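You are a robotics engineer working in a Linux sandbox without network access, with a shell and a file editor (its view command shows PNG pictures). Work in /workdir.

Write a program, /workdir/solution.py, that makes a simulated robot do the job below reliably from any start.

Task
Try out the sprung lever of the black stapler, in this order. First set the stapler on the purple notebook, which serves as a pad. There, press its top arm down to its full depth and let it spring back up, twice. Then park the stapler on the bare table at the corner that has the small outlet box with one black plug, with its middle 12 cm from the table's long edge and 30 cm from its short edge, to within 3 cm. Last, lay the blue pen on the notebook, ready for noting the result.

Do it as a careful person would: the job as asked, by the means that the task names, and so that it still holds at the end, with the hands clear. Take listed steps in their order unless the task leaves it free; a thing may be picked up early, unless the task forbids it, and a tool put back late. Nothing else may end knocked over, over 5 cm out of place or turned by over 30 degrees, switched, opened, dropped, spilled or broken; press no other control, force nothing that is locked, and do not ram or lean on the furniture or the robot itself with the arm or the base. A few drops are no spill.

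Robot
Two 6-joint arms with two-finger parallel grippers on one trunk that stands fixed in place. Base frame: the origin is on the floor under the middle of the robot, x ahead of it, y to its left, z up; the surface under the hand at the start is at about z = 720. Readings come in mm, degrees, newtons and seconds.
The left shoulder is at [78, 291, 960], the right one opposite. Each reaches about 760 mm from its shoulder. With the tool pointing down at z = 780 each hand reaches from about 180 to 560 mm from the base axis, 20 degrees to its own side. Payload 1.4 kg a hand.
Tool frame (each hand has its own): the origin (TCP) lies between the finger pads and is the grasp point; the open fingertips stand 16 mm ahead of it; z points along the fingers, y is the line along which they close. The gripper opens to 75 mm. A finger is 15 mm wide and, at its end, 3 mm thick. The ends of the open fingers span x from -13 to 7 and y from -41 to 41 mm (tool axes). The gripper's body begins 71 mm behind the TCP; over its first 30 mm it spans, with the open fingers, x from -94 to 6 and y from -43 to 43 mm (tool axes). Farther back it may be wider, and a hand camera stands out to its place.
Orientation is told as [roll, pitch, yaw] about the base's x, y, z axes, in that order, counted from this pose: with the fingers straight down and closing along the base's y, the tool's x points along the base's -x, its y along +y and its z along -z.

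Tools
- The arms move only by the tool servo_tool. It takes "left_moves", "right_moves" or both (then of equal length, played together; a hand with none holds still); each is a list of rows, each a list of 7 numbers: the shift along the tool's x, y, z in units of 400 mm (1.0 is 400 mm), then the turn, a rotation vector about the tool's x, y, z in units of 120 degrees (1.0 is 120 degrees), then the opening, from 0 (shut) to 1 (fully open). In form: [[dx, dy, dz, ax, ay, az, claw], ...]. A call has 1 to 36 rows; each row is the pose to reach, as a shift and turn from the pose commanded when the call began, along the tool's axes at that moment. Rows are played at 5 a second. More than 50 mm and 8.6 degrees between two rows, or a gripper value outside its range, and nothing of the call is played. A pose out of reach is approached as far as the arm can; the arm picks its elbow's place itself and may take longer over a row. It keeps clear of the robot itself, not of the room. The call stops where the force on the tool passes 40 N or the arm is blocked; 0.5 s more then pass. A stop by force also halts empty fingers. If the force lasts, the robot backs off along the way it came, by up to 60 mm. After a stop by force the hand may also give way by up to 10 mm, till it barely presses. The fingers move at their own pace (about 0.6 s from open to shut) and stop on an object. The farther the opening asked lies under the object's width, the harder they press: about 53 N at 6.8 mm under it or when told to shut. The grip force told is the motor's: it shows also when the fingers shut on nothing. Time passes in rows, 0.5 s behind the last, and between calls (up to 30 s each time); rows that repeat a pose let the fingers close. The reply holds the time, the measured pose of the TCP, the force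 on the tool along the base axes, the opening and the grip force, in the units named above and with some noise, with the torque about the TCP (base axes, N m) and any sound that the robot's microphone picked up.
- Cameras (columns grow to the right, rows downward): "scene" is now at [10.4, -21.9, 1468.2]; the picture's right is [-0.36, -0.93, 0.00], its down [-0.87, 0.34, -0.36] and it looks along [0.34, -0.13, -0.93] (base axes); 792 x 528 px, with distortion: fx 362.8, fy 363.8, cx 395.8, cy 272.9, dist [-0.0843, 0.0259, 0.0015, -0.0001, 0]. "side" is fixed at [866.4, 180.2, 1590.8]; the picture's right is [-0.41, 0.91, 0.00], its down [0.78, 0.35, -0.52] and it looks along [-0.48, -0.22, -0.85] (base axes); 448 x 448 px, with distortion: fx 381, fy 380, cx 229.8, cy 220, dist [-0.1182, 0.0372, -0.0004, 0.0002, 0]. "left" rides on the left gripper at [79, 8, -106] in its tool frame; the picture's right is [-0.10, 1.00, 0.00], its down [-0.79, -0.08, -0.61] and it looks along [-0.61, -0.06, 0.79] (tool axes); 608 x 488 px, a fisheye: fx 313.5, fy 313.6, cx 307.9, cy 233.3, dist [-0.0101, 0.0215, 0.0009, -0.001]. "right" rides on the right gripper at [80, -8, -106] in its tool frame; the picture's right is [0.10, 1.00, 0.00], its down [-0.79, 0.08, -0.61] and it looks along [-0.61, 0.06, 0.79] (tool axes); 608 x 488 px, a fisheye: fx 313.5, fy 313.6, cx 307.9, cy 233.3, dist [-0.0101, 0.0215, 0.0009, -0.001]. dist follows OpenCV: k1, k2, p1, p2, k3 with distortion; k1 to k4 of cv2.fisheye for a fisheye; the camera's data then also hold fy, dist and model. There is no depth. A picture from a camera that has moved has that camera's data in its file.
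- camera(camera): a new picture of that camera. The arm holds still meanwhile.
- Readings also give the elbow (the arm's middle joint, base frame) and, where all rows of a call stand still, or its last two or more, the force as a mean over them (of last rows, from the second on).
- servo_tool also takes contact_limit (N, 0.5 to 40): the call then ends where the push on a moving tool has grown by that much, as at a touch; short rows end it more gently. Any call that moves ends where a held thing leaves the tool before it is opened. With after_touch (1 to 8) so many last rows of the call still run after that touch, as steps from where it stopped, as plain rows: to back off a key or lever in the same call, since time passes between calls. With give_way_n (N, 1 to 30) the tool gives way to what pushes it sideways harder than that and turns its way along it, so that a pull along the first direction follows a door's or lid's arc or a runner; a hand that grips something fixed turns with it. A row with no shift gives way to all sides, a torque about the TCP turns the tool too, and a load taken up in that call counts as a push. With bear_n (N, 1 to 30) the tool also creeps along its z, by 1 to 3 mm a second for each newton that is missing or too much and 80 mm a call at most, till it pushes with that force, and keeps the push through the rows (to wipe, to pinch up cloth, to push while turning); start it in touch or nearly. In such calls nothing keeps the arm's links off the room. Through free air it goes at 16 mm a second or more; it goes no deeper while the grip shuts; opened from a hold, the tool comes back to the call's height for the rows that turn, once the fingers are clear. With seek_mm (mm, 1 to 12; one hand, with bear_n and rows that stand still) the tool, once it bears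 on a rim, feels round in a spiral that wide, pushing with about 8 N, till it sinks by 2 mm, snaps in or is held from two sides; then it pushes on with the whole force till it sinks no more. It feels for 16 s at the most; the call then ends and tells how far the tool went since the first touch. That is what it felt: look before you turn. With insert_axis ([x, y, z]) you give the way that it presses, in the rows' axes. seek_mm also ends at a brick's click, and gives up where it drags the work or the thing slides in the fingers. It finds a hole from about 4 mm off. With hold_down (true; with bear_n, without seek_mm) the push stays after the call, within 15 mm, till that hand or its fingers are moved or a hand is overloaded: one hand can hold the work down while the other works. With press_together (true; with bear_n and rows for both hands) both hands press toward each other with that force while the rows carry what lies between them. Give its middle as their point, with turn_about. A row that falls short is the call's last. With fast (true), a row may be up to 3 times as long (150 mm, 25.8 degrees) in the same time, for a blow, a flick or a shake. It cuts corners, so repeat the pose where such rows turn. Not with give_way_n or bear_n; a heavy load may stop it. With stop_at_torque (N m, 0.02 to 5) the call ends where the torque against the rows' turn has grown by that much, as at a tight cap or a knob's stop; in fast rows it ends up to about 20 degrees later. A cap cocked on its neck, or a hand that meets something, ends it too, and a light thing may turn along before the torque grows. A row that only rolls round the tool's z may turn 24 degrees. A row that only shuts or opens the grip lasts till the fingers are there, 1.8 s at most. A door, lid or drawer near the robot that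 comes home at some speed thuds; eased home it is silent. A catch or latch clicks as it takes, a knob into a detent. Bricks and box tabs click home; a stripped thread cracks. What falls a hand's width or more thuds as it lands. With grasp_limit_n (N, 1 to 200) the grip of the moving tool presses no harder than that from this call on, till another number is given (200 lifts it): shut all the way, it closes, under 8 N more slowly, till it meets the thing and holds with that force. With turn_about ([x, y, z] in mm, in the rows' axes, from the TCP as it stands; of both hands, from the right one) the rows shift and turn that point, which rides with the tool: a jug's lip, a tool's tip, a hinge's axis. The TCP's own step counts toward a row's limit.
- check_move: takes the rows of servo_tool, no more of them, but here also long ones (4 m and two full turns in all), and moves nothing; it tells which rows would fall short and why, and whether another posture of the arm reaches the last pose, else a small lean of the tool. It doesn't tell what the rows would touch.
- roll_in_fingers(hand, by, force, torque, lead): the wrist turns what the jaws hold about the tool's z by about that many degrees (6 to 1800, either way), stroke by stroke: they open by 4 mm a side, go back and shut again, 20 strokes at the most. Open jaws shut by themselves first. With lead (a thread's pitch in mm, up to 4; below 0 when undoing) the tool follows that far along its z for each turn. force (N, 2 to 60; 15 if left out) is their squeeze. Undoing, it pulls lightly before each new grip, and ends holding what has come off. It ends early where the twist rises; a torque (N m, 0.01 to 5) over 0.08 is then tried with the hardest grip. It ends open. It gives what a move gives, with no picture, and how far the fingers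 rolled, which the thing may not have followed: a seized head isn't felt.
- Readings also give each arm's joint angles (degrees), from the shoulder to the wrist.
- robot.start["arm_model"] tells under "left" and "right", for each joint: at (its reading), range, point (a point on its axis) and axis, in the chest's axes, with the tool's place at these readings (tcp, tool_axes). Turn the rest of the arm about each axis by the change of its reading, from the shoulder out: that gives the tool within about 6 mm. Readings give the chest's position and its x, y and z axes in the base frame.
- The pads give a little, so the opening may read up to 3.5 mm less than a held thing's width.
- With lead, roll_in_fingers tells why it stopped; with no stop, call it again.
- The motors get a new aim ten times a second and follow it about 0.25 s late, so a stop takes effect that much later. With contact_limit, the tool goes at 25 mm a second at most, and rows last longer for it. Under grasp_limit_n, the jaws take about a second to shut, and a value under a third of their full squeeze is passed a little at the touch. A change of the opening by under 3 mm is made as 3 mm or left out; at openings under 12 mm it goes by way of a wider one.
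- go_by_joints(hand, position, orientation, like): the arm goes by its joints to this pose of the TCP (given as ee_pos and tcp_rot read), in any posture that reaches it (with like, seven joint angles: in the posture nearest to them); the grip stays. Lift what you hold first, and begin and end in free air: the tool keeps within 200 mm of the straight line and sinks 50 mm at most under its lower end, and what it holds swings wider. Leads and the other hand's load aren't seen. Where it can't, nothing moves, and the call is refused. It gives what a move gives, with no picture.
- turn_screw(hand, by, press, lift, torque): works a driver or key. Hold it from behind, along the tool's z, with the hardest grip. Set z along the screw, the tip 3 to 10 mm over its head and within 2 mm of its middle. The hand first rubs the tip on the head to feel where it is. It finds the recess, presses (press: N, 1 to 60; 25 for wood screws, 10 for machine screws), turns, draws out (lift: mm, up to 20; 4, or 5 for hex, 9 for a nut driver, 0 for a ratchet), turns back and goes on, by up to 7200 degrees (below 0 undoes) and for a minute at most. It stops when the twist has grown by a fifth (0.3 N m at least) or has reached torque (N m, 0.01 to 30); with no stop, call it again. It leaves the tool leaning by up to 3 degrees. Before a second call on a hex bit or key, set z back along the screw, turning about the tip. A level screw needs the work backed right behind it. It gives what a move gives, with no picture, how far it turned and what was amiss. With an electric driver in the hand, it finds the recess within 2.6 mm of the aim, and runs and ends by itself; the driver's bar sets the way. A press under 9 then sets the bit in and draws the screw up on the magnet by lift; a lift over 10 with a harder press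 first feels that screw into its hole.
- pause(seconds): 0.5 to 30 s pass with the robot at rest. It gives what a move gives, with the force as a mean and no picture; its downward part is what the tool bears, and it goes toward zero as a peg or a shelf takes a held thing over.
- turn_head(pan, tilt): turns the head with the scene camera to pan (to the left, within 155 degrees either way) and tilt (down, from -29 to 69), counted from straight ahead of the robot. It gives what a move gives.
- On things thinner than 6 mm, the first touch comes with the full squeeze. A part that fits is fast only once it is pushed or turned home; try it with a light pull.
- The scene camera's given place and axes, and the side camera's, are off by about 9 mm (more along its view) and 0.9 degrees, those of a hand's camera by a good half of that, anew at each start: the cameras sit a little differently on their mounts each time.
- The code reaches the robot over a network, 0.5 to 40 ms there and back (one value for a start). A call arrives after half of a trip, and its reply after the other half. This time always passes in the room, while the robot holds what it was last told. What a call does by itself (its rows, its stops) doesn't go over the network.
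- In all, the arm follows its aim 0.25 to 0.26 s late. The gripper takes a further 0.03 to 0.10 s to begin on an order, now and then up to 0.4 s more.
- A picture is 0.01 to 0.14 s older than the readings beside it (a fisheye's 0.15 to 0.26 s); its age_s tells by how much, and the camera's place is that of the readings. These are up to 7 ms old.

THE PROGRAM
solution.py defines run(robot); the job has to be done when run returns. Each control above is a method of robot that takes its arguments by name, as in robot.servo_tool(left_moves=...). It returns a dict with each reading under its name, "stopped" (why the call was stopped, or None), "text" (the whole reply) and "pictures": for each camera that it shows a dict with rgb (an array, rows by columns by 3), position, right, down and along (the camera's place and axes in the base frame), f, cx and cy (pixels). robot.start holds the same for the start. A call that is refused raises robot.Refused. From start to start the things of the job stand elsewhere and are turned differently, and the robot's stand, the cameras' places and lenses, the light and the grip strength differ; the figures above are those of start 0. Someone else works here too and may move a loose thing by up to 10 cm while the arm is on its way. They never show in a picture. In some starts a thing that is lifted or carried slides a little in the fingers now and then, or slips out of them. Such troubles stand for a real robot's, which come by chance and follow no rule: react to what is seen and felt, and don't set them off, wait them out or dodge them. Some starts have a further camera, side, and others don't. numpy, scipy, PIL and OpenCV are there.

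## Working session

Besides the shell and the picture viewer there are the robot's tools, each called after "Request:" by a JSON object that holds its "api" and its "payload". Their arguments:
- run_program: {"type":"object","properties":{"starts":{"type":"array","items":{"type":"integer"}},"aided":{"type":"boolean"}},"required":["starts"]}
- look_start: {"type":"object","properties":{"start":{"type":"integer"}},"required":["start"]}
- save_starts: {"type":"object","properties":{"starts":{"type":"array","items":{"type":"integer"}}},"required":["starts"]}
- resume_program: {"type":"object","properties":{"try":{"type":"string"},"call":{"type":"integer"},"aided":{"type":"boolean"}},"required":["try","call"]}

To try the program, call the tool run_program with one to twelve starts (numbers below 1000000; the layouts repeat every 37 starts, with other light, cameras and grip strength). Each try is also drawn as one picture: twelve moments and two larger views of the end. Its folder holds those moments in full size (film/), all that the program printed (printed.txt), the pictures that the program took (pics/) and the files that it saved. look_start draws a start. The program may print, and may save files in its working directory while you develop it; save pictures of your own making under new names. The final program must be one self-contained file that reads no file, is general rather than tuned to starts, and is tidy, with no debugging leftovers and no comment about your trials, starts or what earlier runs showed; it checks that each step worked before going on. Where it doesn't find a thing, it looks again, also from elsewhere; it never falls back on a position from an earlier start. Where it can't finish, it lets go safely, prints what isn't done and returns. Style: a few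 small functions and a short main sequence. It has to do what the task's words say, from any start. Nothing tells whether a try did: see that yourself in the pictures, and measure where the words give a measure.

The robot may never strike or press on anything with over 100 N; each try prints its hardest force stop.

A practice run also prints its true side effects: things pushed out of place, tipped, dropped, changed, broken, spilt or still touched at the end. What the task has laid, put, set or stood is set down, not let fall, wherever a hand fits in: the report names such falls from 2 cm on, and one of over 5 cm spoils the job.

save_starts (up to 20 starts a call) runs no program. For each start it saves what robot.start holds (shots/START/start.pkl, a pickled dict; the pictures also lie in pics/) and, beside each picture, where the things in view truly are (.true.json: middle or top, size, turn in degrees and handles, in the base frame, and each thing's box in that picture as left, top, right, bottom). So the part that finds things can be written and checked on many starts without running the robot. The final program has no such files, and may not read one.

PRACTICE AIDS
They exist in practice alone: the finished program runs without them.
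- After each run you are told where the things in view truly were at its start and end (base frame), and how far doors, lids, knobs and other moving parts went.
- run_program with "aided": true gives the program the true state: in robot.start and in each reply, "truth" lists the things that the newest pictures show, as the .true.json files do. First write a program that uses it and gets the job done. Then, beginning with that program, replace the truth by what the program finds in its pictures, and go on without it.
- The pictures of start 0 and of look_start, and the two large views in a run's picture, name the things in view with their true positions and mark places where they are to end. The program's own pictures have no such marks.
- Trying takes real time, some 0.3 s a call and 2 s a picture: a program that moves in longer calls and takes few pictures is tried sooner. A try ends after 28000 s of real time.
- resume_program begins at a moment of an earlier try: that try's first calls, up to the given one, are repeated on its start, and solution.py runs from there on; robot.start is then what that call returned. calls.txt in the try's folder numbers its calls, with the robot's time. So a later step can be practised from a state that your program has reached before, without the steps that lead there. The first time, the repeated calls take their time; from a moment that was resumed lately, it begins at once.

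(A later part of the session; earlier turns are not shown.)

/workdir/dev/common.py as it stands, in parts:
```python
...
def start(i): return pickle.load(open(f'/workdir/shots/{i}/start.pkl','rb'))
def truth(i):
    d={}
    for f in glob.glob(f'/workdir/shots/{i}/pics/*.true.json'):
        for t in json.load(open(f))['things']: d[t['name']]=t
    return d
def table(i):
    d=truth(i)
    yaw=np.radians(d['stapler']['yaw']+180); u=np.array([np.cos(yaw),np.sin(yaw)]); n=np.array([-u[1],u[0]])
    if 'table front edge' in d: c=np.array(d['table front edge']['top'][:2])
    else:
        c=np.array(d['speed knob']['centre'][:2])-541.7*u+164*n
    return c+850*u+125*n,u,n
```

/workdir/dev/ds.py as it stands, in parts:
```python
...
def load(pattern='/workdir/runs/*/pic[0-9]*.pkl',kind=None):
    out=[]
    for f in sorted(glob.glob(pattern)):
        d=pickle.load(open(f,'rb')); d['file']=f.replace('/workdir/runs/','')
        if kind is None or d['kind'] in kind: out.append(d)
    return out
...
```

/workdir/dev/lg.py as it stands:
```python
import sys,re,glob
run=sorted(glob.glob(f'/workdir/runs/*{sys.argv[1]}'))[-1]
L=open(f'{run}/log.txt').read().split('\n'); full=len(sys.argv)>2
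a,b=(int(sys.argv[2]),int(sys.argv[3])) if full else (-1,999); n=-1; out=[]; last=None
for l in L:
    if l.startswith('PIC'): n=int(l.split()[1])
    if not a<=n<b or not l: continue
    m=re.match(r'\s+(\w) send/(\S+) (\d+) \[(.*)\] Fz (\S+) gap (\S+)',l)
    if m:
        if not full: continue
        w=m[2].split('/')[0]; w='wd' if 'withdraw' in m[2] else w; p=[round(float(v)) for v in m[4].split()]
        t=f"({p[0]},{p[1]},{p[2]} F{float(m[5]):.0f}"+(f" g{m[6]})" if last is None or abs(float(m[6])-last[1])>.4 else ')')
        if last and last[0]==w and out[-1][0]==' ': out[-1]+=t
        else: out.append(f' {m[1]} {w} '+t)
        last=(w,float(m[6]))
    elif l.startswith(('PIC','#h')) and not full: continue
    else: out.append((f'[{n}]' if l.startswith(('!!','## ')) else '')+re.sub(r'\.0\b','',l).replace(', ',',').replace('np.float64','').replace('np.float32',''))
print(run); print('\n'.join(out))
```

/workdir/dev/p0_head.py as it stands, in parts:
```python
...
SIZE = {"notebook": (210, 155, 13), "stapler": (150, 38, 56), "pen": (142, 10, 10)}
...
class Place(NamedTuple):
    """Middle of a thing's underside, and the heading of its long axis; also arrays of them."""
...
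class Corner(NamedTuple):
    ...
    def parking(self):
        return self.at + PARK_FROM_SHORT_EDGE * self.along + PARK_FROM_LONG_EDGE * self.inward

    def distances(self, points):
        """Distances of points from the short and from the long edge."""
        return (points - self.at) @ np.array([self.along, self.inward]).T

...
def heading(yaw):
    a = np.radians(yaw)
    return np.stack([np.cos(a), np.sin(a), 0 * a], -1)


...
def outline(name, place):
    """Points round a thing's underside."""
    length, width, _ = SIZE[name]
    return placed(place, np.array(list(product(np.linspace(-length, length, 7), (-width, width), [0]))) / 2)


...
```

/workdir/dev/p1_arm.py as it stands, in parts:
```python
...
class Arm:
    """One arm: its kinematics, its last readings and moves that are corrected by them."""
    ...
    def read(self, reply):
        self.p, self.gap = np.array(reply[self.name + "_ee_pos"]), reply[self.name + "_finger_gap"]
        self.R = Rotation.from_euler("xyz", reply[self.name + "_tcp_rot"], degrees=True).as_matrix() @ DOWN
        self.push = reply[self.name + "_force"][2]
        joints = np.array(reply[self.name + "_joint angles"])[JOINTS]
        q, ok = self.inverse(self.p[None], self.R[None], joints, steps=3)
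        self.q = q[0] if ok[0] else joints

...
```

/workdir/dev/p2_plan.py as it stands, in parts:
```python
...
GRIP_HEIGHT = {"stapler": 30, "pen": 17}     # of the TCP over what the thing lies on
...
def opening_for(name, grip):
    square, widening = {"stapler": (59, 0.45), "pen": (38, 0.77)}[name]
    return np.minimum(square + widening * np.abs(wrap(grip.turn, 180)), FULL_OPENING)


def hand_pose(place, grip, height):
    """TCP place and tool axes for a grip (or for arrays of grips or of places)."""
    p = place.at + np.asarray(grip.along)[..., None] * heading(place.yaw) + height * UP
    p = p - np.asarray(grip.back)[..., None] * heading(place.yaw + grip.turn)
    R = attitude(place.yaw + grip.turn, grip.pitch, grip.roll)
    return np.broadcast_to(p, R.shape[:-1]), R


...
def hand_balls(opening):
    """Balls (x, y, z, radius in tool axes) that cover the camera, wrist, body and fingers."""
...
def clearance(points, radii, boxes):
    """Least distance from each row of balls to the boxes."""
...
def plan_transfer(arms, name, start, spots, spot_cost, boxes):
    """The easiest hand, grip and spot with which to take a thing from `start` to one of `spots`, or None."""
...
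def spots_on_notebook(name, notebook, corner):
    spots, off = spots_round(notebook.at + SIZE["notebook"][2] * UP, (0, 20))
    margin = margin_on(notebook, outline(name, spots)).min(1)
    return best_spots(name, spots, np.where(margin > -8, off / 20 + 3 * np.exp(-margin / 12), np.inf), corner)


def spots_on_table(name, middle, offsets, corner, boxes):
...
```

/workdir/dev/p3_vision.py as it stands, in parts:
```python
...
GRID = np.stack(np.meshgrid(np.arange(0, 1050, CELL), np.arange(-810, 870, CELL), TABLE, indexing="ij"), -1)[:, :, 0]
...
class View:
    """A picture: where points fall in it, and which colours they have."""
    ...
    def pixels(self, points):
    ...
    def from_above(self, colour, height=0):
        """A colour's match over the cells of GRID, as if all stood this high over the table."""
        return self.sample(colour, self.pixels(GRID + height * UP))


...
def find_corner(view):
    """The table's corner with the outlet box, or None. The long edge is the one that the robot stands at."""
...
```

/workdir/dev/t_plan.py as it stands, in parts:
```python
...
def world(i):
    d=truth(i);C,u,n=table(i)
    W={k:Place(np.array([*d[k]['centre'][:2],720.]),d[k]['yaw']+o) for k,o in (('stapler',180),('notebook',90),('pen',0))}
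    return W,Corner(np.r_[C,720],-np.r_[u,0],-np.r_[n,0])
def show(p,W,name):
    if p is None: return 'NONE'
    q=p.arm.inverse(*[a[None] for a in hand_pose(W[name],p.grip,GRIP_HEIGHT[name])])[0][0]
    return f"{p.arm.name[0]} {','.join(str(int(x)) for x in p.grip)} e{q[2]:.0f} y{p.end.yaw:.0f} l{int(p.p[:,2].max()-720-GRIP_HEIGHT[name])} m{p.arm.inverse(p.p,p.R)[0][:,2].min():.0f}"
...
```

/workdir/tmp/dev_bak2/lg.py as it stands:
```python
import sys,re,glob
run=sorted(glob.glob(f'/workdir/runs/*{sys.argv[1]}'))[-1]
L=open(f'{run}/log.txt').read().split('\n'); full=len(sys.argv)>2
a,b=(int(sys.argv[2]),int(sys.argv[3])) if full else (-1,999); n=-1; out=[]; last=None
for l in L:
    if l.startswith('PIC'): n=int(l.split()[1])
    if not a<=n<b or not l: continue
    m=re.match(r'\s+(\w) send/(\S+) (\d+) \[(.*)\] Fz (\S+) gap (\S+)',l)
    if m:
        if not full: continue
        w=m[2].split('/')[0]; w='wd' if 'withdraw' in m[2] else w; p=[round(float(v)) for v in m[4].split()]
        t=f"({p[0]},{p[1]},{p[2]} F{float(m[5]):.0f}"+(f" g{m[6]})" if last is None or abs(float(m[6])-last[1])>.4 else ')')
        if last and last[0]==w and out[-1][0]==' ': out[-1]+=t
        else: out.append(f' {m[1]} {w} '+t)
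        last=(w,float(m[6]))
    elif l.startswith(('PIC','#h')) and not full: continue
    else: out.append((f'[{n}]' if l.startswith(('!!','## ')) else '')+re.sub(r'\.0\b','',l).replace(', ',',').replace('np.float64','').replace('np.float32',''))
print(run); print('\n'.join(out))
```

```bash
cd /workdir/dev && ls ../runs/028_start114 | grep -v pkl; ls ../runs/028_start114/film; python3 lg.py 028_start114 36 76 | cut -c1-420 | grep -v "^#h"
```

```text
calls.txt
film
film.png
log.txt
pics
printed.txt
solution.py
00_0s.png
01_31s.png
02_76s.png
03_127s.png
04_184s.png
05_276s.png
06_422s.png
07_493s.png
08_511s.png
09_561s.png
10_631s.png
11_716s.png
/workdir/runs/028_start114
PIC 36 left next_look g
# fit pen (558,71,717 y-169)->(556,72,717 y-169) s1362 c0.66 [ 0.7 -4.5  0.5]
 l fingers (537,64,736 F6 g19.8)
 l sink (537,64,736 F7)(537,64,735 F8)(537,64,735 F8)
 l fingers (540,62,735 F7 g8.7)
 l move (539,63,752 F-2)(537,64,764 F-3)
 l carry (560,83,771 F1)(577,104,766 F2)(598,126,768 F1)(616,147,769 F1)(636,167,767 F-0)(655,188,769 F1)
 l move (655,188,769 F1)(652,189,747 F2)(655,188,750 F0)
 l sink (656,188,751 F2)(655,188,749 F1)(657,188,748 F2)(658,188,747 F2)(656,188,743 F2)(657,188,742 F2)(657,188,741 F2)(657,188,739 F2)(658,187,738 F2)(658,188,738 F3)(659,188,738 F4)
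 l fingers (659,186,739 F-0 g32.7)
 l wd (658,187,840 F-2)(285,526,1005 F-1 g75.0)
PIC 37 scene all_views survey
# survey notebook(347,-90,720 y120)[0.84] stapler(342,-77,733 y99)[0.79,0.36] pen(675,183,720 y-177)[0.49,0.23] park [550.8  68.1] bias [0. 0.] [0. 0.] perr 254
[37]## STEP park_stapler presses 2
[37]!! inject pen beside
# plan pen None
# plan pen ('right',[180,36,0,18,4],'(574,45,720 y-135)',32)
# plan pen ('left',[180,36,0,18,4],'(551,68,720 y-132)',32)
 l swing (613,174,877 F-0)
 l move (598,179,809 F1)
PIC 38 left first_look g
# fit pen (675,183,720 y-177)->(689,184,720 y-180) s854 c0.87 [-0.4 -2.9 -6.1]
# fit pen (675,183,720 y3)->(668,246,720 y6) s-39 c0.29 [-1.6  0.4  3.4]
 l move (668,186,759 F1)(666,183,757 F3)
PIC 39 left next_look g
# fit pen (689,184,714 y-180)->(681,187,714 y-180) s2262 c0.86 [ 0.4 -2.6  2. ]
 l move (656,188,754 F-1 g38.1)(659,188,759 F-2)
 l sink (660,187,758 F-0)(660,187,756 F1)(660,187,756 F3)(659,187,751 F1)(659,187,749 F2)(659,187,747 F2)(659,187,744 F2)(660,187,743 F1)(659,187,740 F2)(660,187,739 F1)(660,187,737 F3)(660,187,737 F4)(660,187,737 F4)(660,186,737 F5)
PIC 40 left next_look g
# fit pen (681,187,717 y-180)->(680,189,717 y-180) s1609 c0.73 [ 0.  -2.9  1.6]
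 l fingers (663,186,738 F4 g19.8)
 l sink (664,186,737 F5)(664,186,736 F6)(664,186,736 F7)
 l fingers (668,184,737 F5 g8.7)
 l move (663,186,751 F-2)(666,184,768 F-2)
 l carry (645,164,767 F-2)(625,141,769 F-1)(608,116,773 F1)(584,95,767 F1)(568,73,769 F2)(545,53,769 F0)
 l move (546,53,768 F-1)(544,54,751 F2)(549,52,754 F0)(542,55,749 F-1)
 l sink (543,54,749 F-1)(543,54,748 F1)(543,54,748 F1)(542,54,744 F2)(543,54,743 F2)(545,52,741 F0)(545,52,741 F2)(547,51,740 F1)(548,51,738 F1)(548,51,736 F1)(548,51,736 F1)
 l fingers (555,46,737 F1 g32.4)
 l wd (550,51,824 F-1)(290,530,1005 F1 g75.0)
PIC 41 scene all_views survey
# survey notebook(347,-90,720 y120)[0.84] stapler(342,-77,733 y99)[0.79,0.35] pen(557,56,720 y-131)[0.47,0.23] park [550.8  68.1] bias [0. 0.] [0. 0.] perr 254
[41]## STEP park_stapler presses 2
[41]!! inject park beside pen 0
# plan stapler ('right',[0,36,0,-18,0],'(551,68,720 y45)',43)
 r swing (362,-140,874 F1)
 r move (355,-149,835 F1)
PIC 42 right first_look g
# fit stapler (342,-77,733 y99)->(336,-77,733 y96) s5633 c0.71 [ 0.1 -2.5 -4.1]
# fit stapler (342,-77,733 y-81)->(341,-84,733 y-84) s5216 c0.68 [-4.1 -4.9 -4.7]
 r move (336,-94,818 F2)(339,-96,818 F0)
PIC 43 right next_look g
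# fit stapler (336,-77,731 y96)->(335,-79,731 y95) s12474 c0.68 [-0.1 -2.  -0.7]
 r move (338,-97,820 F-1 g59.1)(337,-97,818 F1)
 r sink (335,-98,809 F3)(335,-98,802 F2)(334,-98,796 F1)(334,-98,789 F0)(335,-97,784 F2)(334,-97,777 F2)(334,-98,770 F2)(334,-98,763 F2)
PIC 44 right next_look g
# fit stapler (335,-79,732 y95)->(336,-80,732 y96) s19164 c0.72 [ 0.4 -2.5  1.5]
 r fingers (337,-97,763 F2 g34.8)
PIC 45 right check g
 r move (332,-100,791 F-4)(337,-97,793 F-4)
PIC 46 right check g
 r carry (360,-82,792 F-1)
PIC 47 right check g
 r carry (381,-65,793 F-1)
PIC 48 right check g
 r carry (402,-49,792 F-1)
PIC 49 right check g
 r carry (423,-32,792 F0)
PIC 50 right check g
 r carry (446,-14,794 F0)
PIC 51 right check g
 r carry (466,2,793 F-1)
PIC 52 right check g
 r carry (488,20,793 F-2)
PIC 53 right check g
 r carry (512,38,782 F-2)
PIC 54 right check g
 r carry (534,55,784 F-0)
PIC 55 right check g
 r move (534,54,782 F-2)(532,52,762 F-1)(534,54,763 F-4)(533,53,766 F-5)
PIC 56 right check g
 r sink (534,54,766 F-3)(534,54,766 F-1)(534,54,764 F-1)(534,54,763 F0)(534,54,761 F0)(536,55,762 F-1)(536,56,761 F1)
 r fingers (539,58,763 F1 g58.8)
 r wd (543,60,858 F-2)(285,-529,1004 F1 g74.7)
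PIC 57 scene all_views survey
PIC 58 scene all_views survey
PIC 59 scene all_views survey
PIC 60 scene all_views survey
PIC 61 scene all_views survey
# survey notebook(347,-91,720 y120)[0.95] stapler(561,65,720 y-137)[0.72,0.35] pen(592,24,720 y-135)[0.59,0.26] park [550.8  68.1] bias [0. 0.] [0. 0.] perr 10
[61]## STEP lay_pen_on_notebook presses 2
[61]!! gap 25.003673105368293
# plan pen ('right',[226,41,-7,36,5],'(347,-91,733 y-84)',86)
 r swing (578,-52,885 F0)
 r move (569,-60,808 F1)
PIC 62 right first_look g
# fit pen (592,24,720 y-135)->(590,29,720 y-135) s1311 c0.91 [ 2.6 -2.  -4.1]
# fit pen (592,24,720 y45)->(620,61,720 y46) s548 c0.74 [ 3.7 -2.9 -1.8]
 r move (568,-4,761 F1)(567,-3,761 F4)(567,-3,761 F4)(566,-3,760 F3)
PIC 63 right next_look g
# fit pen (590,29,715 y-135)->(587,26,715 y-134) s2650 c0.89 [ 2.5 -2.1  1.6]
 r move (564,-3,762 F2)(564,-2,762 F3)(564,-4,761 F5)
 r sink (564,-4,760 F6)(564,-4,760 F7)(564,-3,760 F7)(564,-3,759 F8)
PIC 64 right next_look g
# fit pen (587,26,717 y-134)->(587,25,717 y-135) s2671 c0.90 [ 2.8 -1.9 -2. ]
 r fingers (564,-4,758 F7 g19.8)
 r sink (564,-3,757 F8)(564,-4,756 F9)
 r fingers (564,-4,756 F9 g0.0)(565,-4,756 F9 g24.0)
[64]!! pick_up the fingers did not close on the pen
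 r wd (554,-7,820 F-2)(290,-532,998 F-1 g75.0)
PIC 65 scene all_views survey
PIC 66 scene all_views survey
PIC 67 scene all_views survey
PIC 68 scene all_views survey
PIC 69 scene all_views survey
# survey notebook(347,-91,720 y120)[0.95] stapler(559,66,720 y-138)[0.71,0.35] pen(592,23,720 y-135)[0.62,0.28] park [550.8  68.1] bias [0. 0.] [-2.1  4.8] perr 8
[69]## STEP lay_pen_on_notebook presses 2
[69]!! gap 26.473007407169064
# plan pen ('right',[216,41,-7,36,5],'(347,-91,733 y-84)',86)
 r swing (567,-47,882 F1)
 r move (555,-59,806 F-0)
PIC 70 right first_look g
# fit pen (590,28,720 y-135)->(591,32,720 y-135) s1097 c0.90 [ 2.7 -1.4 -5.7]
# fit pen (590,28,720 y45)->(621,60,720 y46) s451 c0.74 [ 3.6 -2.9 -1.3]
 r move (569,0,762 F2)(569,0,760 F3)(568,0,760 F2)
PIC 71 right next_look g
# fit pen (591,32,714 y-135)->(587,29,714 y-135) s2298 c0.89 [ 2.1 -2.1  1.7]
 r move (561,2,760 F-1 g65.7)(562,1,759 F-1)
 r sink (561,0,758 F1)(560,0,755 F3)(559,-1,753 F4)(559,-2,751 F3)(559,-2,750 F4)(559,-3,748 F3)(559,-3,744 F4)(559,-4,743 F4)(559,-4,742 F6)(559,-4,742 F6)(559,-4,742 F8)(559,-4,740 F7)
PIC 72 right next_look g
# fit pen (587,29,716 y-135)->(589,26,716 y-136) s1698 c0.64 [ 0.8 -1.  -0.7]
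 r fingers (554,-2,736 F6 g20.1)
 r sink (554,-2,736 F8)(554,-2,736 F8)
 r fingers (558,0,737 F7 g7.8)
 r move (549,-2,798 F-2)(558,0,823 F-2)
 r carry (535,-14,824 F-1)(510,-27,823 F-2)(486,-44,823 F-2)(465,-57,824 F-2)(442,-72,822 F-1)(417,-87,780 F1)(396,-100,780 F-2)(372,-115,780 F-2)(347,-128,779 F-2)
 r move (347,-128,780 F-2)
PIC 73 right notebook_shift g
# fit notebook (343,-87,720 y120)->(347,-111,720 y120) s57751 c0.62 [-1.4 -2.5 -5.3]
# nbshift [  4.2 -23.7   0. ]
 r move (350,-152,764 F1)
 r sink (353,-152,763 F1)(352,-152,761 F1)(350,-153,759 F2)(351,-152,756 F1)(350,-152,755 F1)(350,-153,753 F2)(351,-152,753 F3)(351,-151,752 F3)(351,-150,751 F4)(351,-150,751 F6)(351,-150,751 F8)
 r fingers (352,-150,749 F5 g31.8)
 r wd (352,-149,848 F-2)(288,-528,1006 F-2 g75.0)
PIC 74 scene all_views survey
# survey notebook(347,-89,720 y121)[0.93] stapler(518,82,720 y74)[0.72,0.35] pen(349,-110,733 y-82)[0.73,0.22] park [550.8  68.1] bias [0. 0.] [0. 0.] perr 36
[74]## STEP park_stapler presses 2
# plan stapler ('right',[0,41,0,-5,0],'(551,68,720 y48)',32)
 r swing (508,37,896 F1)
 r move (503,23,821 F1)
PIC 75 right first_look g
# fit stapler (518,82,720 y74)->(514,83,720 y76) s6820 c0.75 [-0.6 -1.9 -4.7]
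# fit stapler (518,82,720 y-106)->(513,77,720 y-104) s6471 c0.74 [-4.2 -1.3 -3.7]
 r move (513,80,806 F1)
```

View /workdir/runs/028_start114/film.png

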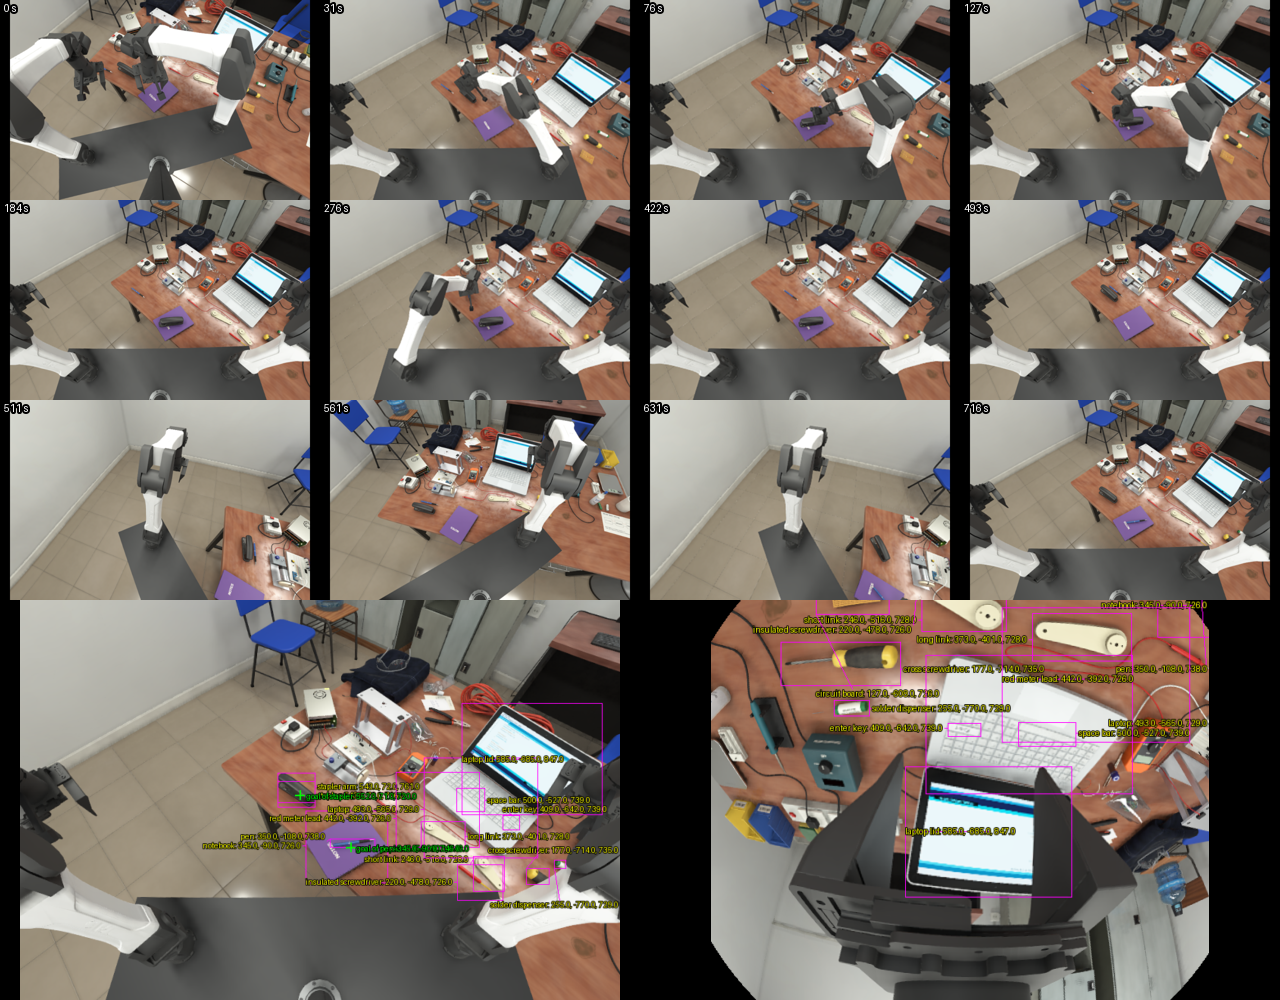

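```bash
cd /workdir/dev && cat common.py | head -40; cat t_plan_all.py; cat ed.py; cat > t_clutter.py <<'EOF'
import sys,glob,pickle,numpy as np,cv2
src=''.join(open(f).read() for f in ('p0_head.py','p1_arm.py','p2_plan.py','p3_vision.py','p4_task.py')); exec(src)
runs=sorted(glob.glob('/workdir/runs/02[5-8]_*'))[::4][:9]
tiles=[]
for r in runs:
    for f in sorted(glob.glob(r+'/v00*.pkl')):
        d=pickle.load(open(f,'rb'))
        if d['who'][0]=='head_view' and d['who'][1] in('all_views',) or d['who'][0]=='all_views': break
    v=View(d['cam']); c=find_corner(v)
    top=cv2.remap(d['cam']['rgb'],np.float32(v.pixels(GRID)),None,cv2.INTER_LINEAR)
    m=np.uint8((v.from_above('wood')<0)&(v.from_above('black')<0.5)&(v.from_above('purple')<=0))
    m=cv2.morphologyEx(m,cv2.MORPH_OPEN,np.ones((9,9),np.uint8))
    if c: m&=(c.distances(GRID).min(-1)>20)
    for cn in cv2.findContours(m,cv2.RETR_LIST,cv2.CHAIN_APPROX_NONE)[0]: cv2.drawContours(top,[cn],0,(0,255,0),1)
    tiles.append(top[::-1,::-1][20:330,130:520]); print(r,f[-8:],c is not None)
while len(tiles)<9: tiles.append(0*tiles[0])
cv2.imwrite('/workdir/tmp/clutter.png',np.vstack([np.hstack(tiles[i:i+3]) for i in (0,3,6)])[...,::-1])
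EOF
python3 t_clutter.py
```

```text
import pickle,json,glob,numpy as np
from scipy.spatial.transform import Rotation as Rot
def start(i): return pickle.load(open(f'/workdir/shots/{i}/start.pkl','rb'))
def truth(i):
    d={}
    for f in glob.glob(f'/workdir/shots/{i}/pics/*.true.json'):
        for t in json.load(open(f))['things']: d[t['name']]=t
    return d
def table(i):
    d=truth(i)
    yaw=np.radians(d['stapler']['yaw']+180); u=np.array([np.cos(yaw),np.sin(yaw)]); n=np.array([-u[1],u[0]])
    if 'table front edge' in d: c=np.array(d['table front edge']['top'][:2])
    else:
        c=np.array(d['speed knob']['centre'][:2])-541.7*u+164*n
    return c+850*u+125*n,u,n
from t_plan import *
from multiprocessing import Pool
def one(i):
    rb=types.SimpleNamespace(start=start(i)); arms=[Arm(rb,'left'),Arm(rb,'right')]
    W,co=world(i); t=time.time()
    bx=lambda n:[(W[k],SIZE[k]) for k in W if k!=n]
    a=plan_transfer(arms,'stapler',W['stapler'],*spots_on_notebook('stapler',W['notebook'],co),bx('stapler')); s=show(a,W,'stapler')
    if a: W['stapler']=a.end
    b=plan_transfer(arms,'stapler',W['stapler'],*spots_on_table('stapler',co.parking(),(0,7),co,bx('stapler')),bx('stapler')); s+=' | '+show(b,W,'stapler')
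    if b: W['stapler']=b.end
    c=plan_transfer(arms,'pen',W['pen'],*spots_on_notebook('pen',W['notebook'],co),bx('pen')); s+=' | '+show(c,W,'pen')
    return f'{i} {s} {time.time()-t:.0f}s'
with Pool(4) as p: print('\n'.join(p.map(one,range(27))))
def sub(path, a, b, new):
    s=open(path).read(); i=s.index(a); j=s.index(b,i) if b else len(s)
    open(path,'w').write(s[:i]+new+s[j:])
def rep(path, a, b):
    s=open(path).read(); assert s.count(a)==1,(a,s.count(a)); open(path,'w').write(s.replace(a,b))
/workdir/runs/025_start37 v003.pkl True
/workdir/runs/025_start50 v003.pkl True
/workdir/runs/025_start55 v003.pkl True
/workdir/runs/026_start100 v003.pkl True
/workdir/runs/026_start81 v003.pkl True
/workdir/runs/026_start86 v003.pkl True
/workdir/runs/027_start79 v003.pkl True
/workdir/runs/028_start101 v003.pkl True
/workdir/runs/028_start116 v003.pkl True
```

View /workdir/tmp/clutter.png

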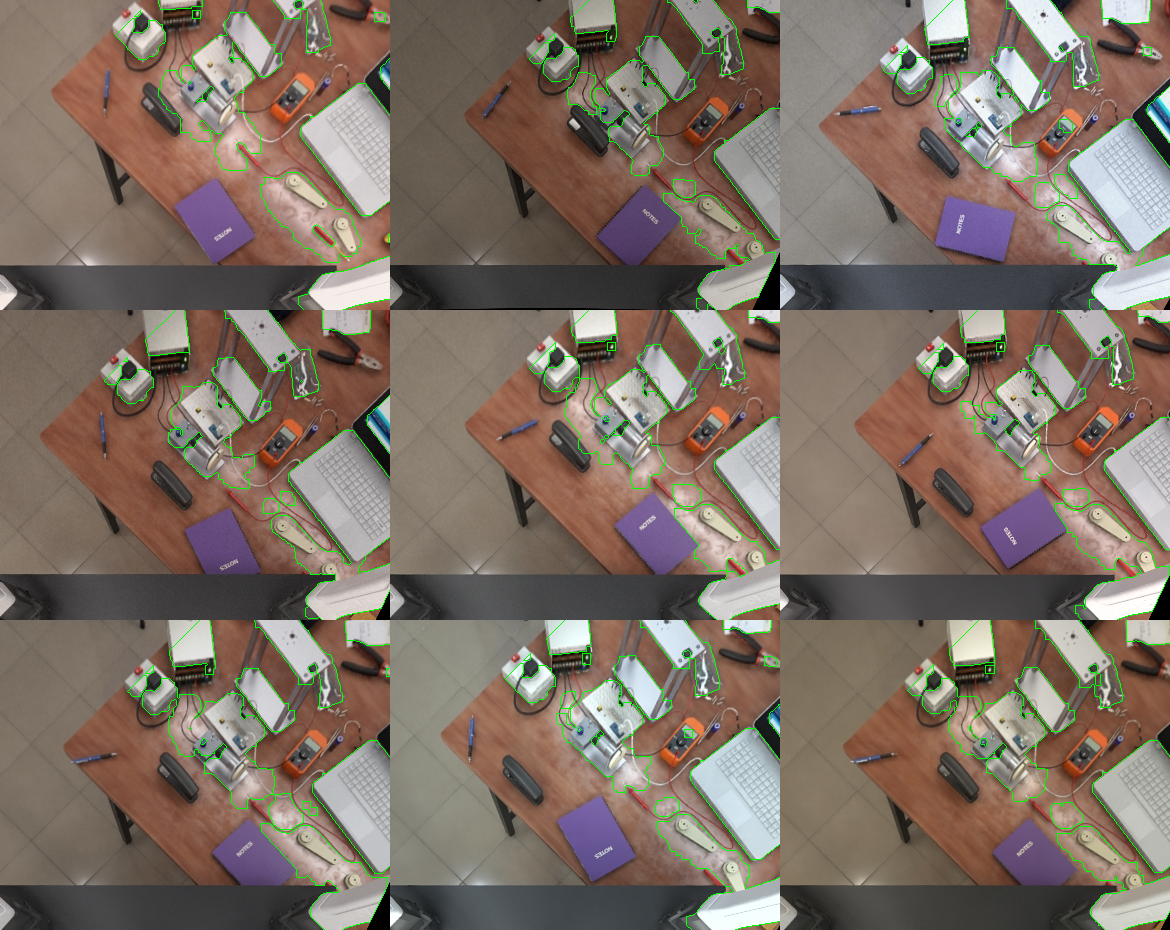

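```bash
cd /workdir/dev && cat t_plan.py; python3 - <<'EOF'
from common import *
d=truth(0); C,u,n=table(0)
for k,t in d.items():
    c=np.array(t.get('centre',t.get('top')))
    a,b=(C-c[:2])@u,(C-c[:2])@n
    if a<1000 and b<480: print(k,int(a),int(b),c[2],t.get('size'),t.get('yaw'),t.get('foot_top_z'))
EOF
```

```text
import sys,time,types
from common import start,truth,table
exec(open('p0_head.py').read()+open('p1_arm.py').read()+open('p2_plan.py').read())
np.set_printoptions(precision=0,suppress=True,linewidth=160)
def world(i):
    d=truth(i);C,u,n=table(i)
    W={k:Place(np.array([*d[k]['centre'][:2],720.]),d[k]['yaw']+o) for k,o in (('stapler',180),('notebook',90),('pen',0))}
    return W,Corner(np.r_[C,720],-np.r_[u,0],-np.r_[n,0])
def show(p,W,name):
    if p is None: return 'NONE'
    q=p.arm.inverse(*[a[None] for a in hand_pose(W[name],p.grip,GRIP_HEIGHT[name])])[0][0]
    return f"{p.arm.name[0]} {','.join(str(int(x)) for x in p.grip)} e{q[2]:.0f} y{p.end.yaw:.0f} l{int(p.p[:,2].max()-720-GRIP_HEIGHT[name])} m{p.arm.inverse(p.p,p.R)[0][:,2].min():.0f}"
if __name__=='__main__':
  for i in range(27):
    rb=types.SimpleNamespace(start=start(i)); arms=[Arm(rb,'left'),Arm(rb,'right')]
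    W,co=world(i); t=time.time()
    bx=lambda n:[(W[k],SIZE[k]) for k in W if k!=n]
    a=plan_transfer(arms,'stapler',W['stapler'],*spots_on_notebook('stapler',W['notebook'],co),bx('stapler')); s=show(a,W,'stapler')
    if a: W['stapler']=a.end
    b=plan_transfer(arms,'stapler',W['stapler'],*spots_on_table('stapler',co.parking(),(0,10),co,bx('stapler')),bx('stapler')); s+=' | '+show(b,W,'stapler')
    if b: W['stapler']=b.end
    c=plan_transfer(arms,'pen',W['pen'],*spots_on_notebook('pen',W['notebook'],co),bx('pen')); s+=' | '+show(c,W,'pen')
    print(i,s,f'{time.time()-t:.0f}s',flush=True)
stapler 293 183 736.0 [150.0, 38.0, 32.0] -135.0 [720.0, 752.0]
notebook 629 74 726.0 [155.0, 210.0, 13.0] 124.0 [720.0, 733.0]
stapler arm 294 183 761.0 None None None
table front edge 850 125 720.0 [1600.0, 230.0] -135.0 None
pen 125 116 725.0 [142.0, 12.0, 10.0] 175.0 [720.0, 730.0]
test probe 550 283 726.0 [111.0, 14.0, 14.0] -135.0 [717.0, 736.0]
printed wheel 442 301 760.0 None None None
long link 760 326 728.0 [145.0, 44.0, 17.0] -127.0 [720.0, 737.0]
red meter lead 705 369 726.0 None None None
USB cable 519 392 735.0 None None None
motor test rig 370 301 751.0 [170.0, 76.0, 62.0] -135.0 [720.0, 782.0]
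insulated screwdriver 923 273 726.0 [11.0, 145.0, 13.0] 135.0 [717.0, 734.0]
USB plug 388 377 752.0 [12.0, 11.0, 24.0] -141.0 [740.0, 764.0]
speed knob 308 289 752.0 None None None
meter dial 536 470 755.0 None None None
short link 931 318 728.0 [110.0, 44.0, 17.0] -155.0 [720.0, 737.0]
```

```bash
cd /workdir/dev && cat > t_crowd.py <<'EOF'
from t_plan import *
from multiprocessing import Pool
def box(co,a,b,size): return (Place(co.at+a*co.along+b*co.inward,np.degrees(np.arctan2(*co.along[1::-1]))),size)
def rigroom(p,W,name,co):
    if p is None: return 0
    P,R=hand_pose(W[name],p.grip,GRIP_HEIGHT[name]); P,R=np.r_[[P],p.p],np.r_[[R],p.R]
    b=hand_balls(opening_for(name,p.grip)); pts=P[:,None]+b[:,:3]@np.swapaxes(R,1,2)
    return int(clearance(pts,b[:,3],[box(co,375,301,(180,76,62))]).min())
def one(a):
    i,seed=a; rng=np.random.default_rng(seed*100+i)
    rb=types.SimpleNamespace(start=start(i)); arms=[Arm(rb,'left'),Arm(rb,'right')]
    W,co=world(i); crowd=[box(co,800,250+200,(1600,400,62))]; out=f'{i} {seed}'
    bx=lambda n:[(W[k],SIZE[k]) for k in W if k!=n]
    for step,name in enumerate(('stapler','stapler','pen')):
        if seed and step!=1:
            for _ in range(200):
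                q=Place(W[name].at+rng.uniform(50,100)*heading(rng.uniform(0,360)),W[name].yaw+rng.uniform(-30,30))
                d=co.distances(outline(name,q))
                if d.min()>5 and 190<d[:,1].max()<255 and clearance(outline(name,q),0,bx(name))>10: W[name]=q; break
        sp=spots_on_table(name,co.parking(),(0,7),co,bx(name)) if step==1 else spots_on_notebook(name,W['notebook'],co)
        a=plan_transfer(arms,name,W[name],*sp,bx(name)); b=plan_transfer(arms,name,W[name],*sp,bx(name)+crowd)
        sa,sb=show(a,W,name),show(b,W,name)
        out+=f' | = r{rigroom(a,W,name,co)}' if sa==sb else f' | {sa} r{rigroom(a,W,name,co)} -> {sb} r{rigroom(b,W,name,co)}'
        if b or a: W[name]=(b or a).end
    return out
with Pool(4) as p: print('\n'.join(p.map(one,[(i,s) for s in (0,1) for i in range(27)])))
EOF
OMP_NUM_THREADS=1 timeout 560 python3 t_crowd.py
```

```text
0 0 | r 0,45,0,-18,0 e57 y72 l43 m57 r21 -> r 0,41,0,-30,0 e56 y72 l43 m55 r22 | = r135 | = r162
1 0 | = r156 | = r132 | = r178
2 0 | = r22 | = r92 | = r154
3 0 | = r90 | = r120 | = r159
4 0 | r 0,25,0,-5,0 e66 y60 l43 m64 r-9 -> NONE r0 | = r132 | = r180
5 0 | = r37 | = r91 | l 12,36,0,-18,4 e77 y-84 l86 m63 r124 -> l 12,36,0,-18,4 e77 y-84 l86 m60 r124
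6 0 | = r72 | = r100 | = r131
7 0 | = r40 | = r80 | l 192,45,0,18,5 e73 y96 l86 m54 r109 -> l 192,45,0,18,5 e73 y96 l86 m51 r109
8 0 | = r74 | = r114 | = r118
9 0 | = r125 | = r106 | = r142
10 0 | = r149 | = r114 | = r141
11 0 | = r78 | = r0 | = r149
12 0 | = r119 | = r111 | = r144
13 0 | r 0,31,0,-5,0 e74 y-60 l43 m73 r0 -> NONE r0 | = r122 | = r145
14 0 | = r59 | = r120 | = r144
15 0 | = r163 | = r126 | = r127
16 0 | = r128 | = r126 | = r131
17 0 | = r90 | = r107 | = r129
18 0 | = r20 | = r103 | = r126
19 0 | = r146 | = r134 | = r149
20 0 | r 0,45,0,-18,0 e60 y72 l43 m60 r6 -> r 0,36,0,-30,0 e46 y60 l86 m38 r8 | = r121 | = r152
21 0 | r 0,41,0,-5,0 e63 y-48 l43 m62 r-1 -> NONE r0 | = r123 | = r150
22 0 | = r136 | = r94 | = r147
23 0 | r 0,31,0,-5,0 e69 y96 l43 m67 r15 -> r 0,25,0,-18,0 e63 y96 l43 m61 r16 | = r116 | = r108
24 0 | r 0,45,0,-18,0 e56 y96 l43 m56 r20 -> r 0,41,0,-30,0 e55 y84 l43 m54 r19 | = r124 | = r149
25 0 | = r154 | = r97 | = r154
26 0 | r 0,18,0,8,0 e83 y60 l43 m81 r39 -> r 0,10,0,8,0 e68 y60 l43 m66 r39 | = r99 | = r95
0 1 | = r45 | = r134 | l 168,49,0,52,6 e53 y72 l86 m53 r151 -> l 168,49,0,52,6 e53 y72 l110 m49 r154
1 1 | = r47 | = r139 | = r147
2 1 | = r39 | = r92 | l 180,45,0,0,5 e50 y108 l86 m48 r100 -> l 180,45,0,0,5 e50 y108 l110 m45 r107
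3 1 | r 0,41,0,-18,0 e65 y96 l43 m65 r22 -> r 0,36,0,-30,0 e62 y96 l110 m53 r26 | = r120 | = r159
4 1 | = r33 | = r132 | l 24,45,7,-36,5 e49 y-108 l86 m49 r168 -> l 24,45,7,-36,5 e49 y-108 l86 m46 r168
5 1 | r 0,10,0,8,0 e77 y60 l43 m75 r19 -> r 0,10,0,8,0 e77 y60 l86 m70 r19 | = r89 | l 12,36,0,-18,4 e69 y-84 l86 m63 r108 -> l 12,36,0,-18,4 e69 y-84 l86 m60 r108
6 1 | l 0,18,0,8,0 e111 y36 l43 m96 r11 -> l 0,25,0,-30,0 e115 y-108 l110 m107 r23 | = r99 | l 0,18,0,0,2 e97 y12 l86 m96 r115 -> l 0,18,0,0,2 e97 y12 l86 m92 r115
7 1 | r 0,36,0,-5,0 e69 y72 l43 m68 r2 -> r -20,41,0,-30,0 e87 y60 l110 m81 r11 | = r82 | l 204,45,0,36,5 e61 y96 l86 m61 r105 -> l 204,45,0,36,5 e61 y96 l110 m57 r122
8 1 | r 0,31,0,-5,0 e72 y108 l43 m71 r7 -> r -10,31,0,-18,0 e78 y108 l110 m70 r10 | = r114 | l -46,41,-7,18,5 e56 y-72 l86 m56 r79 -> l -46,41,-7,18,5 e56 y-72 l86 m53 r79
9 1 | r 0,41,0,-18,0 e60 y84 l43 m59 r24 -> r 0,41,0,-5,0 e54 y84 l43 m53 r30 | = r106 | = r142
10 1 | = r149 | = r114 | = r134
11 1 | r 0,18,0,8,0 e76 y12 l43 m74 r21 -> r 0,18,0,-5,0 e81 y24 l110 m72 r26 | = r90 | l 156,49,-7,52,6 e43 y108 l86 m44 r99 -> l 156,49,-7,52,6 e43 y108 l110 m38 r110
12 1 | = r67 | = r111 | = r128
13 1 | r 0,36,0,-5,0 e66 y-60 l43 m65 r13 -> r 0,31,0,-30,0 e69 y-60 l110 m60 r21 | = r122 | l 0,49,0,-36,6 e55 y-72 l86 m56 r127 -> l 0,49,0,-36,6 e55 y-72 l110 m52 r136
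14 1 | = r40 | = r124 | = r147
15 1 | = r163 | = r126 | l -24,49,-7,-52,6 e41 y-108 l86 m42 r95 -> l -24,49,-7,-52,6 e41 y-108 l110 m36 r100
16 1 | = r85 | = r117 | l 156,41,0,18,5 e60 y108 l86 m60 r100 -> l 156,41,0,18,5 e60 y108 l110 m54 r111
17 1 | r 0,18,0,-5,0 e66 y48 l43 m65 r20 -> r 0,18,0,-5,0 e66 y48 l110 m55 r20 | = r107 | l 0,41,0,-18,5 e67 y-96 l86 m67 r132 -> l 0,41,0,-18,5 e67 y-96 l110 m61 r132
18 1 | r 0,41,0,-18,0 e65 y96 l43 m64 r26 -> r 0,41,0,-5,0 e58 y84 l43 m58 r29 | = r103 | l 204,36,7,0,4 e57 y96 l86 m57 r115 -> l 204,36,7,0,4 e57 y96 l86 m52 r115
19 1 | = r146 | = r134 | = r149
20 1 | = r29 | = r98 | = r157
21 1 | r 0,31,0,-5,0 e76 y-36 l43 m74 r7 -> r 0,25,0,8,0 e61 y0 l110 m49 r13 | = r102 | = r133
22 1 | = r136 | = r94 | = r151
23 1 | r 0,41,0,-18,0 e60 y96 l43 m59 r18 -> r 0,41,0,-5,0 e54 y84 l43 m53 r23 | = r114 | l 54,49,7,18,6 e39 y-84 l86 m40 r77 -> l 54,49,7,18,6 e39 y-84 l110 m32 r77
24 1 | r 0,36,0,-5,0 e59 y84 l43 m58 r-9 -> r 0,25,-8,8,0 e48 y72 l110 m30 r19 | = r124 | l 0,45,0,-18,5 e54 y-60 l86 m55 r133 -> l 0,45,0,-18,5 e54 y-60 l86 m52 r133
25 1 | = r154 | = r97 | = r111
26 1 | l 0,31,0,-5,0 e71 y-120 l43 m67 r51 -> l 0,31,0,-5,0 e71 y-120 l110 m65 r51 | = r98 | l 168,36,0,0,4 e70 y72 l86 m69 r79 -> l 168,36,0,0,4 e70 y72 l110 m64 r84
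```

```bash
cd /workdir/dev && sed -i 's/250+200,(1600,400,62)/280+200,(1600,400,62)/; s/for s in (0,1)/for s in (0,1,2)/' t_crowd.py && OMP_NUM_THREADS=1 timeout 570 python3 t_crowd.py | grep -E -e "->|r-|r[0-9] |r[0-9]$"
```

```text
4 0 | r 0,25,0,-5,0 e66 y60 l43 m64 r-9 -> r 0,25,0,-5,0 e66 y60 l86 m58 r-9 | = r132 | = r180
11 0 | = r78 | = r0 | = r149
13 0 | r 0,31,0,-5,0 e74 y-60 l43 m73 r0 -> r 0,25,0,-5,0 e63 y-60 l43 m62 r0 | = r122 | = r145
20 0 | = r6 | = r138 | = r152
21 0 | r 0,41,0,-5,0 e63 y-48 l43 m62 r-1 -> r 0,36,0,-18,0 e59 y-48 l43 m58 r1 | = r123 | = r150
3 1 | r 0,41,0,-18,0 e65 y96 l43 m65 r22 -> r 0,41,0,-18,0 e65 y96 l86 m61 r22 | = r120 | = r159
6 1 | l 0,18,0,8,0 e111 y36 l43 m96 r11 -> l 0,18,0,-5,0 e112 y36 l86 m96 r15 | = r97 | = r115
7 1 | r 0,36,0,-5,0 e69 y72 l43 m68 r2 -> r 0,31,0,-18,0 e65 y60 l86 m59 r4 | = r82 | = r105
8 1 | = r7 | = r114 | = r79
11 1 | = r21 | = r0 | l 156,49,-7,52,6 e43 y108 l110 m44 r90 -> l 156,49,-7,52,6 e43 y108 l110 m38 r110
13 1 | r 0,36,0,-5,0 e66 y-60 l43 m65 r13 -> r 0,36,0,-5,0 e66 y-60 l86 m61 r13 | = r122 | l 0,49,0,-36,6 e55 y-72 l86 m56 r127 -> l 0,49,0,-36,6 e55 y-72 l86 m54 r127
15 1 | = r163 | = r126 | l -24,49,-7,-52,6 e41 y-108 l86 m42 r95 -> l -24,49,-7,-52,6 e41 y-108 l110 m36 r100
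21 1 | r 0,31,0,-5,0 e76 y-36 l43 m74 r7 -> r 0,31,0,8,0 e71 y-24 l43 m70 r10 | = r112 | = r138
23 1 | r 0,41,0,-18,0 e60 y96 l43 m59 r18 -> r 0,41,0,-5,0 e54 y96 l43 m53 r23 | = r116 | l 54,49,7,18,6 e39 y-84 l86 m40 r77 -> l 54,49,7,18,6 e39 y-84 l86 m36 r77
24 1 | r 0,36,0,-5,0 e59 y84 l43 m58 r-9 -> r -10,36,0,8,0 e61 y84 l43 m60 r4 | = r124 | = r133
26 1 | = r51 | = r98 | l 168,36,0,0,4 e70 y72 l86 m69 r79 -> l 168,36,0,0,4 e70 y72 l86 m66 r79
4 2 | r 0,31,0,-5,0 e58 y72 l43 m56 r5 -> r 0,31,0,8,0 e54 y72 l43 m52 r9 | = r132 | = r164
7 2 | r 0,41,0,-18,0 e57 y60 l43 m55 r-4 -> r -10,41,0,8,0 e52 y72 l43 m50 r15 | = r80 | = r104
8 2 | = r43 | = r123 | l -36,45,0,-18,5 e60 y-72 l86 m60 r75 -> l -36,45,0,-18,5 e60 y-72 l110 m55 r82
9 2 | r 0,36,0,-18,0 e62 y84 l43 m61 r34 -> r 0,41,0,-5,0 e65 y84 l43 m64 r37 | = r106 | = r142
11 2 | = r39 | = r0 | l 156,49,-7,52,6 e37 y108 l110 m38 r88 -> l 156,49,-7,52,6 e37 y108 l110 m31 r109
14 2 | = r5 | = r124 | = r129
18 2 | = r43 | = r109 | l 216,45,7,0,5 e54 y96 l86 m54 r104 -> l 216,45,7,0,5 e54 y96 l110 m48 r104
20 2 | = r0 | = r0 | = r0
25 2 | = r154 | = r97 | = r0
26 2 | r 0,25,0,-5,0 e67 y72 l43 m66 r7 -> r 0,25,0,8,0 e62 y72 l43 m60 r9 | = r101 | = r46
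```

```bash
cd /workdir/dev && python3 lg.py 028_start101 26 32 | cut -c1-300 | grep -v "^#h"; python3 lg.py 028_start114 26 32 | cut -c1-300 | grep -v "^#h"
```

```text
/workdir/runs/028_start101
PIC 26 scene all_views survey
# survey notebook(329,-139,720 y30)[0.82] stapler(341,-130,733 y59)[0.74,0.3] pen(631,233,720 y177)[0.58,0.26] park [516.6  36.1] bias [0. 0.] [0. 0.] perr 241
[26]## STEP park_stapler presses 2
[26]!! inject pen on spot
# plan pen ('left',[180,31,0,0,4],'(517,36,720 y-180)',32)
 l swing (585,230,874 F-0 g75.0)
 l move (574,238,809 F1)
PIC 27 left first_look g
# fit pen (631,233,720 y177)->(638,223,720 y173) s1162 c0.88 [ 0.  -1.6 -4.7]
# fit pen (631,233,720 y-3)->(681,217,720 y-7) s456 c0.74 [-0.5 -3.2 -1.3]
 l move (634,224,761 F1)
PIC 28 left next_look g
# fit pen (638,223,716 y173)->(672,200,716 y174) s-1810 c0.07 [  0.9  -5.8 -30.3]
[28]!! next_look the pen has moved
 l wd (634,222,848 F-2)(283,527,1001 F-2)
PIC 29 scene all_views survey
# survey notebook(329,-139,720 y30)[0.82] stapler(341,-130,733 y59)[0.74,0.3] pen(610,158,720 y-178)[0.59,0.26] park [516.6  36.1] bias [  7.3 -10.4] [0. 0.] perr 241
[29]## STEP park_stapler presses 2
[29]!! inject pen on spot
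# plan pen ('left',[192,36,0,0,4],'(517,36,720 y-180)',32)
 l swing (577,127,878 F0)
 l move (559,133,808 F1)
PIC 30 left first_look g
# fit pen (617,147,720 y-178)->(620,146,720 y-180) s1223 c0.89 [-0.3 -2.  -5.6]
# fit pen (617,147,720 y2)->(661,146,720 y1) s491 c0.74 [ 0.  -4.  -0.6]
 l move (617,145,761 F1)
PIC 31 left next_look g
# fit pen (620,146,715 y-180)->(616,152,715 y-179) s3012 c0.89 [ 0.3 -1.6  0.4]
 l move (610,151,756 F-2)(613,150,765 F-3)(608,154,760 F0)
/workdir/runs/028_start114
PIC 26 scene all_views survey
# survey notebook(346,-91,720 y120)[0.84] stapler(342,-77,733 y98)[0.79,0.32] pen(618,233,720 y-131)[0.41,0.25] park [550.8  68.1] bias [0. 0.] [0. 0.] perr 254
[26]## STEP park_stapler presses 2
[26]!! inject pen on spot
# plan pen ('left',[168,36,0,0,4],'(551,68,720 y-156)',32)
 l swing (585,187,877 F0 g75.0)
 l move (575,198,810 F1)
PIC 27 left first_look g
# fit pen (618,233,720 y-131)->(629,246,720 y-132) s1080 c0.88 [ 2.  -2.9 -8.9]
# fit pen (618,233,720 y49)->(656,277,720 y47) s391 c0.72 [ 3.6 -3.4 -4.3]
 l move (622,244,754 F0)(627,242,756 F-0)
PIC 28 left next_look g
# fit pen (629,246,712 y-132)->(657,235,712 y-132) s-411 c0.06 [ 1.9 -0.1 45.1]
[28]!! next_look the pen has moved
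 l wd (626,242,848 F-3)(287,526,1004 F-1)
PIC 29 scene all_views survey
# survey notebook(347,-90,720 y120)[0.84] stapler(342,-77,733 y99)[0.79,0.35] pen(580,150,720 y-131)[0.39,0.24] park [550.8  68.1] bias [11.1 12.4] [0. 0.] perr 254
[29]## STEP park_stapler presses 2
[29]!! inject pen on spot
# plan pen ('left',[156,31,0,0,4],'(551,68,720 y-168)',32)
 l swing (552,131,873 F0)
 l move (541,138,807 F0)
PIC 30 left first_look g
# fit pen (591,163,720 y-131)->(591,160,720 y-133) s1398 c0.89 [  2.5  -2.2 -10. ]
# fit pen (591,163,720 y49)->(624,192,720 y46) s520 c0.72 [  3.   -3.  -10.9]
 l move (586,162,757 F0)(589,157,756 F1)(589,160,757 F1)
PIC 31 left next_look g
# fit pen (591,160,712 y-133)->(586,158,712 y-133) s3538 c0.90 [ 2.6 -2.4  1.8]
 l move (580,156,754 F-2 g56.1)(582,156,760 F-2)
 l sink (583,156,760 F-1)(584,156,759 F2)(584,156,758 F2)(583,156,753 F1)(583,156,751 F2)(582,156,748 F2)(583,156,747 F1)(583,156,744 F1)(582,156,740 F1)(583,156,739 F3)(583,156,737 F2)(583,156,737 F3)(583,156,736 F3)(583,156,736 F5)(583,156,736 F5)
```

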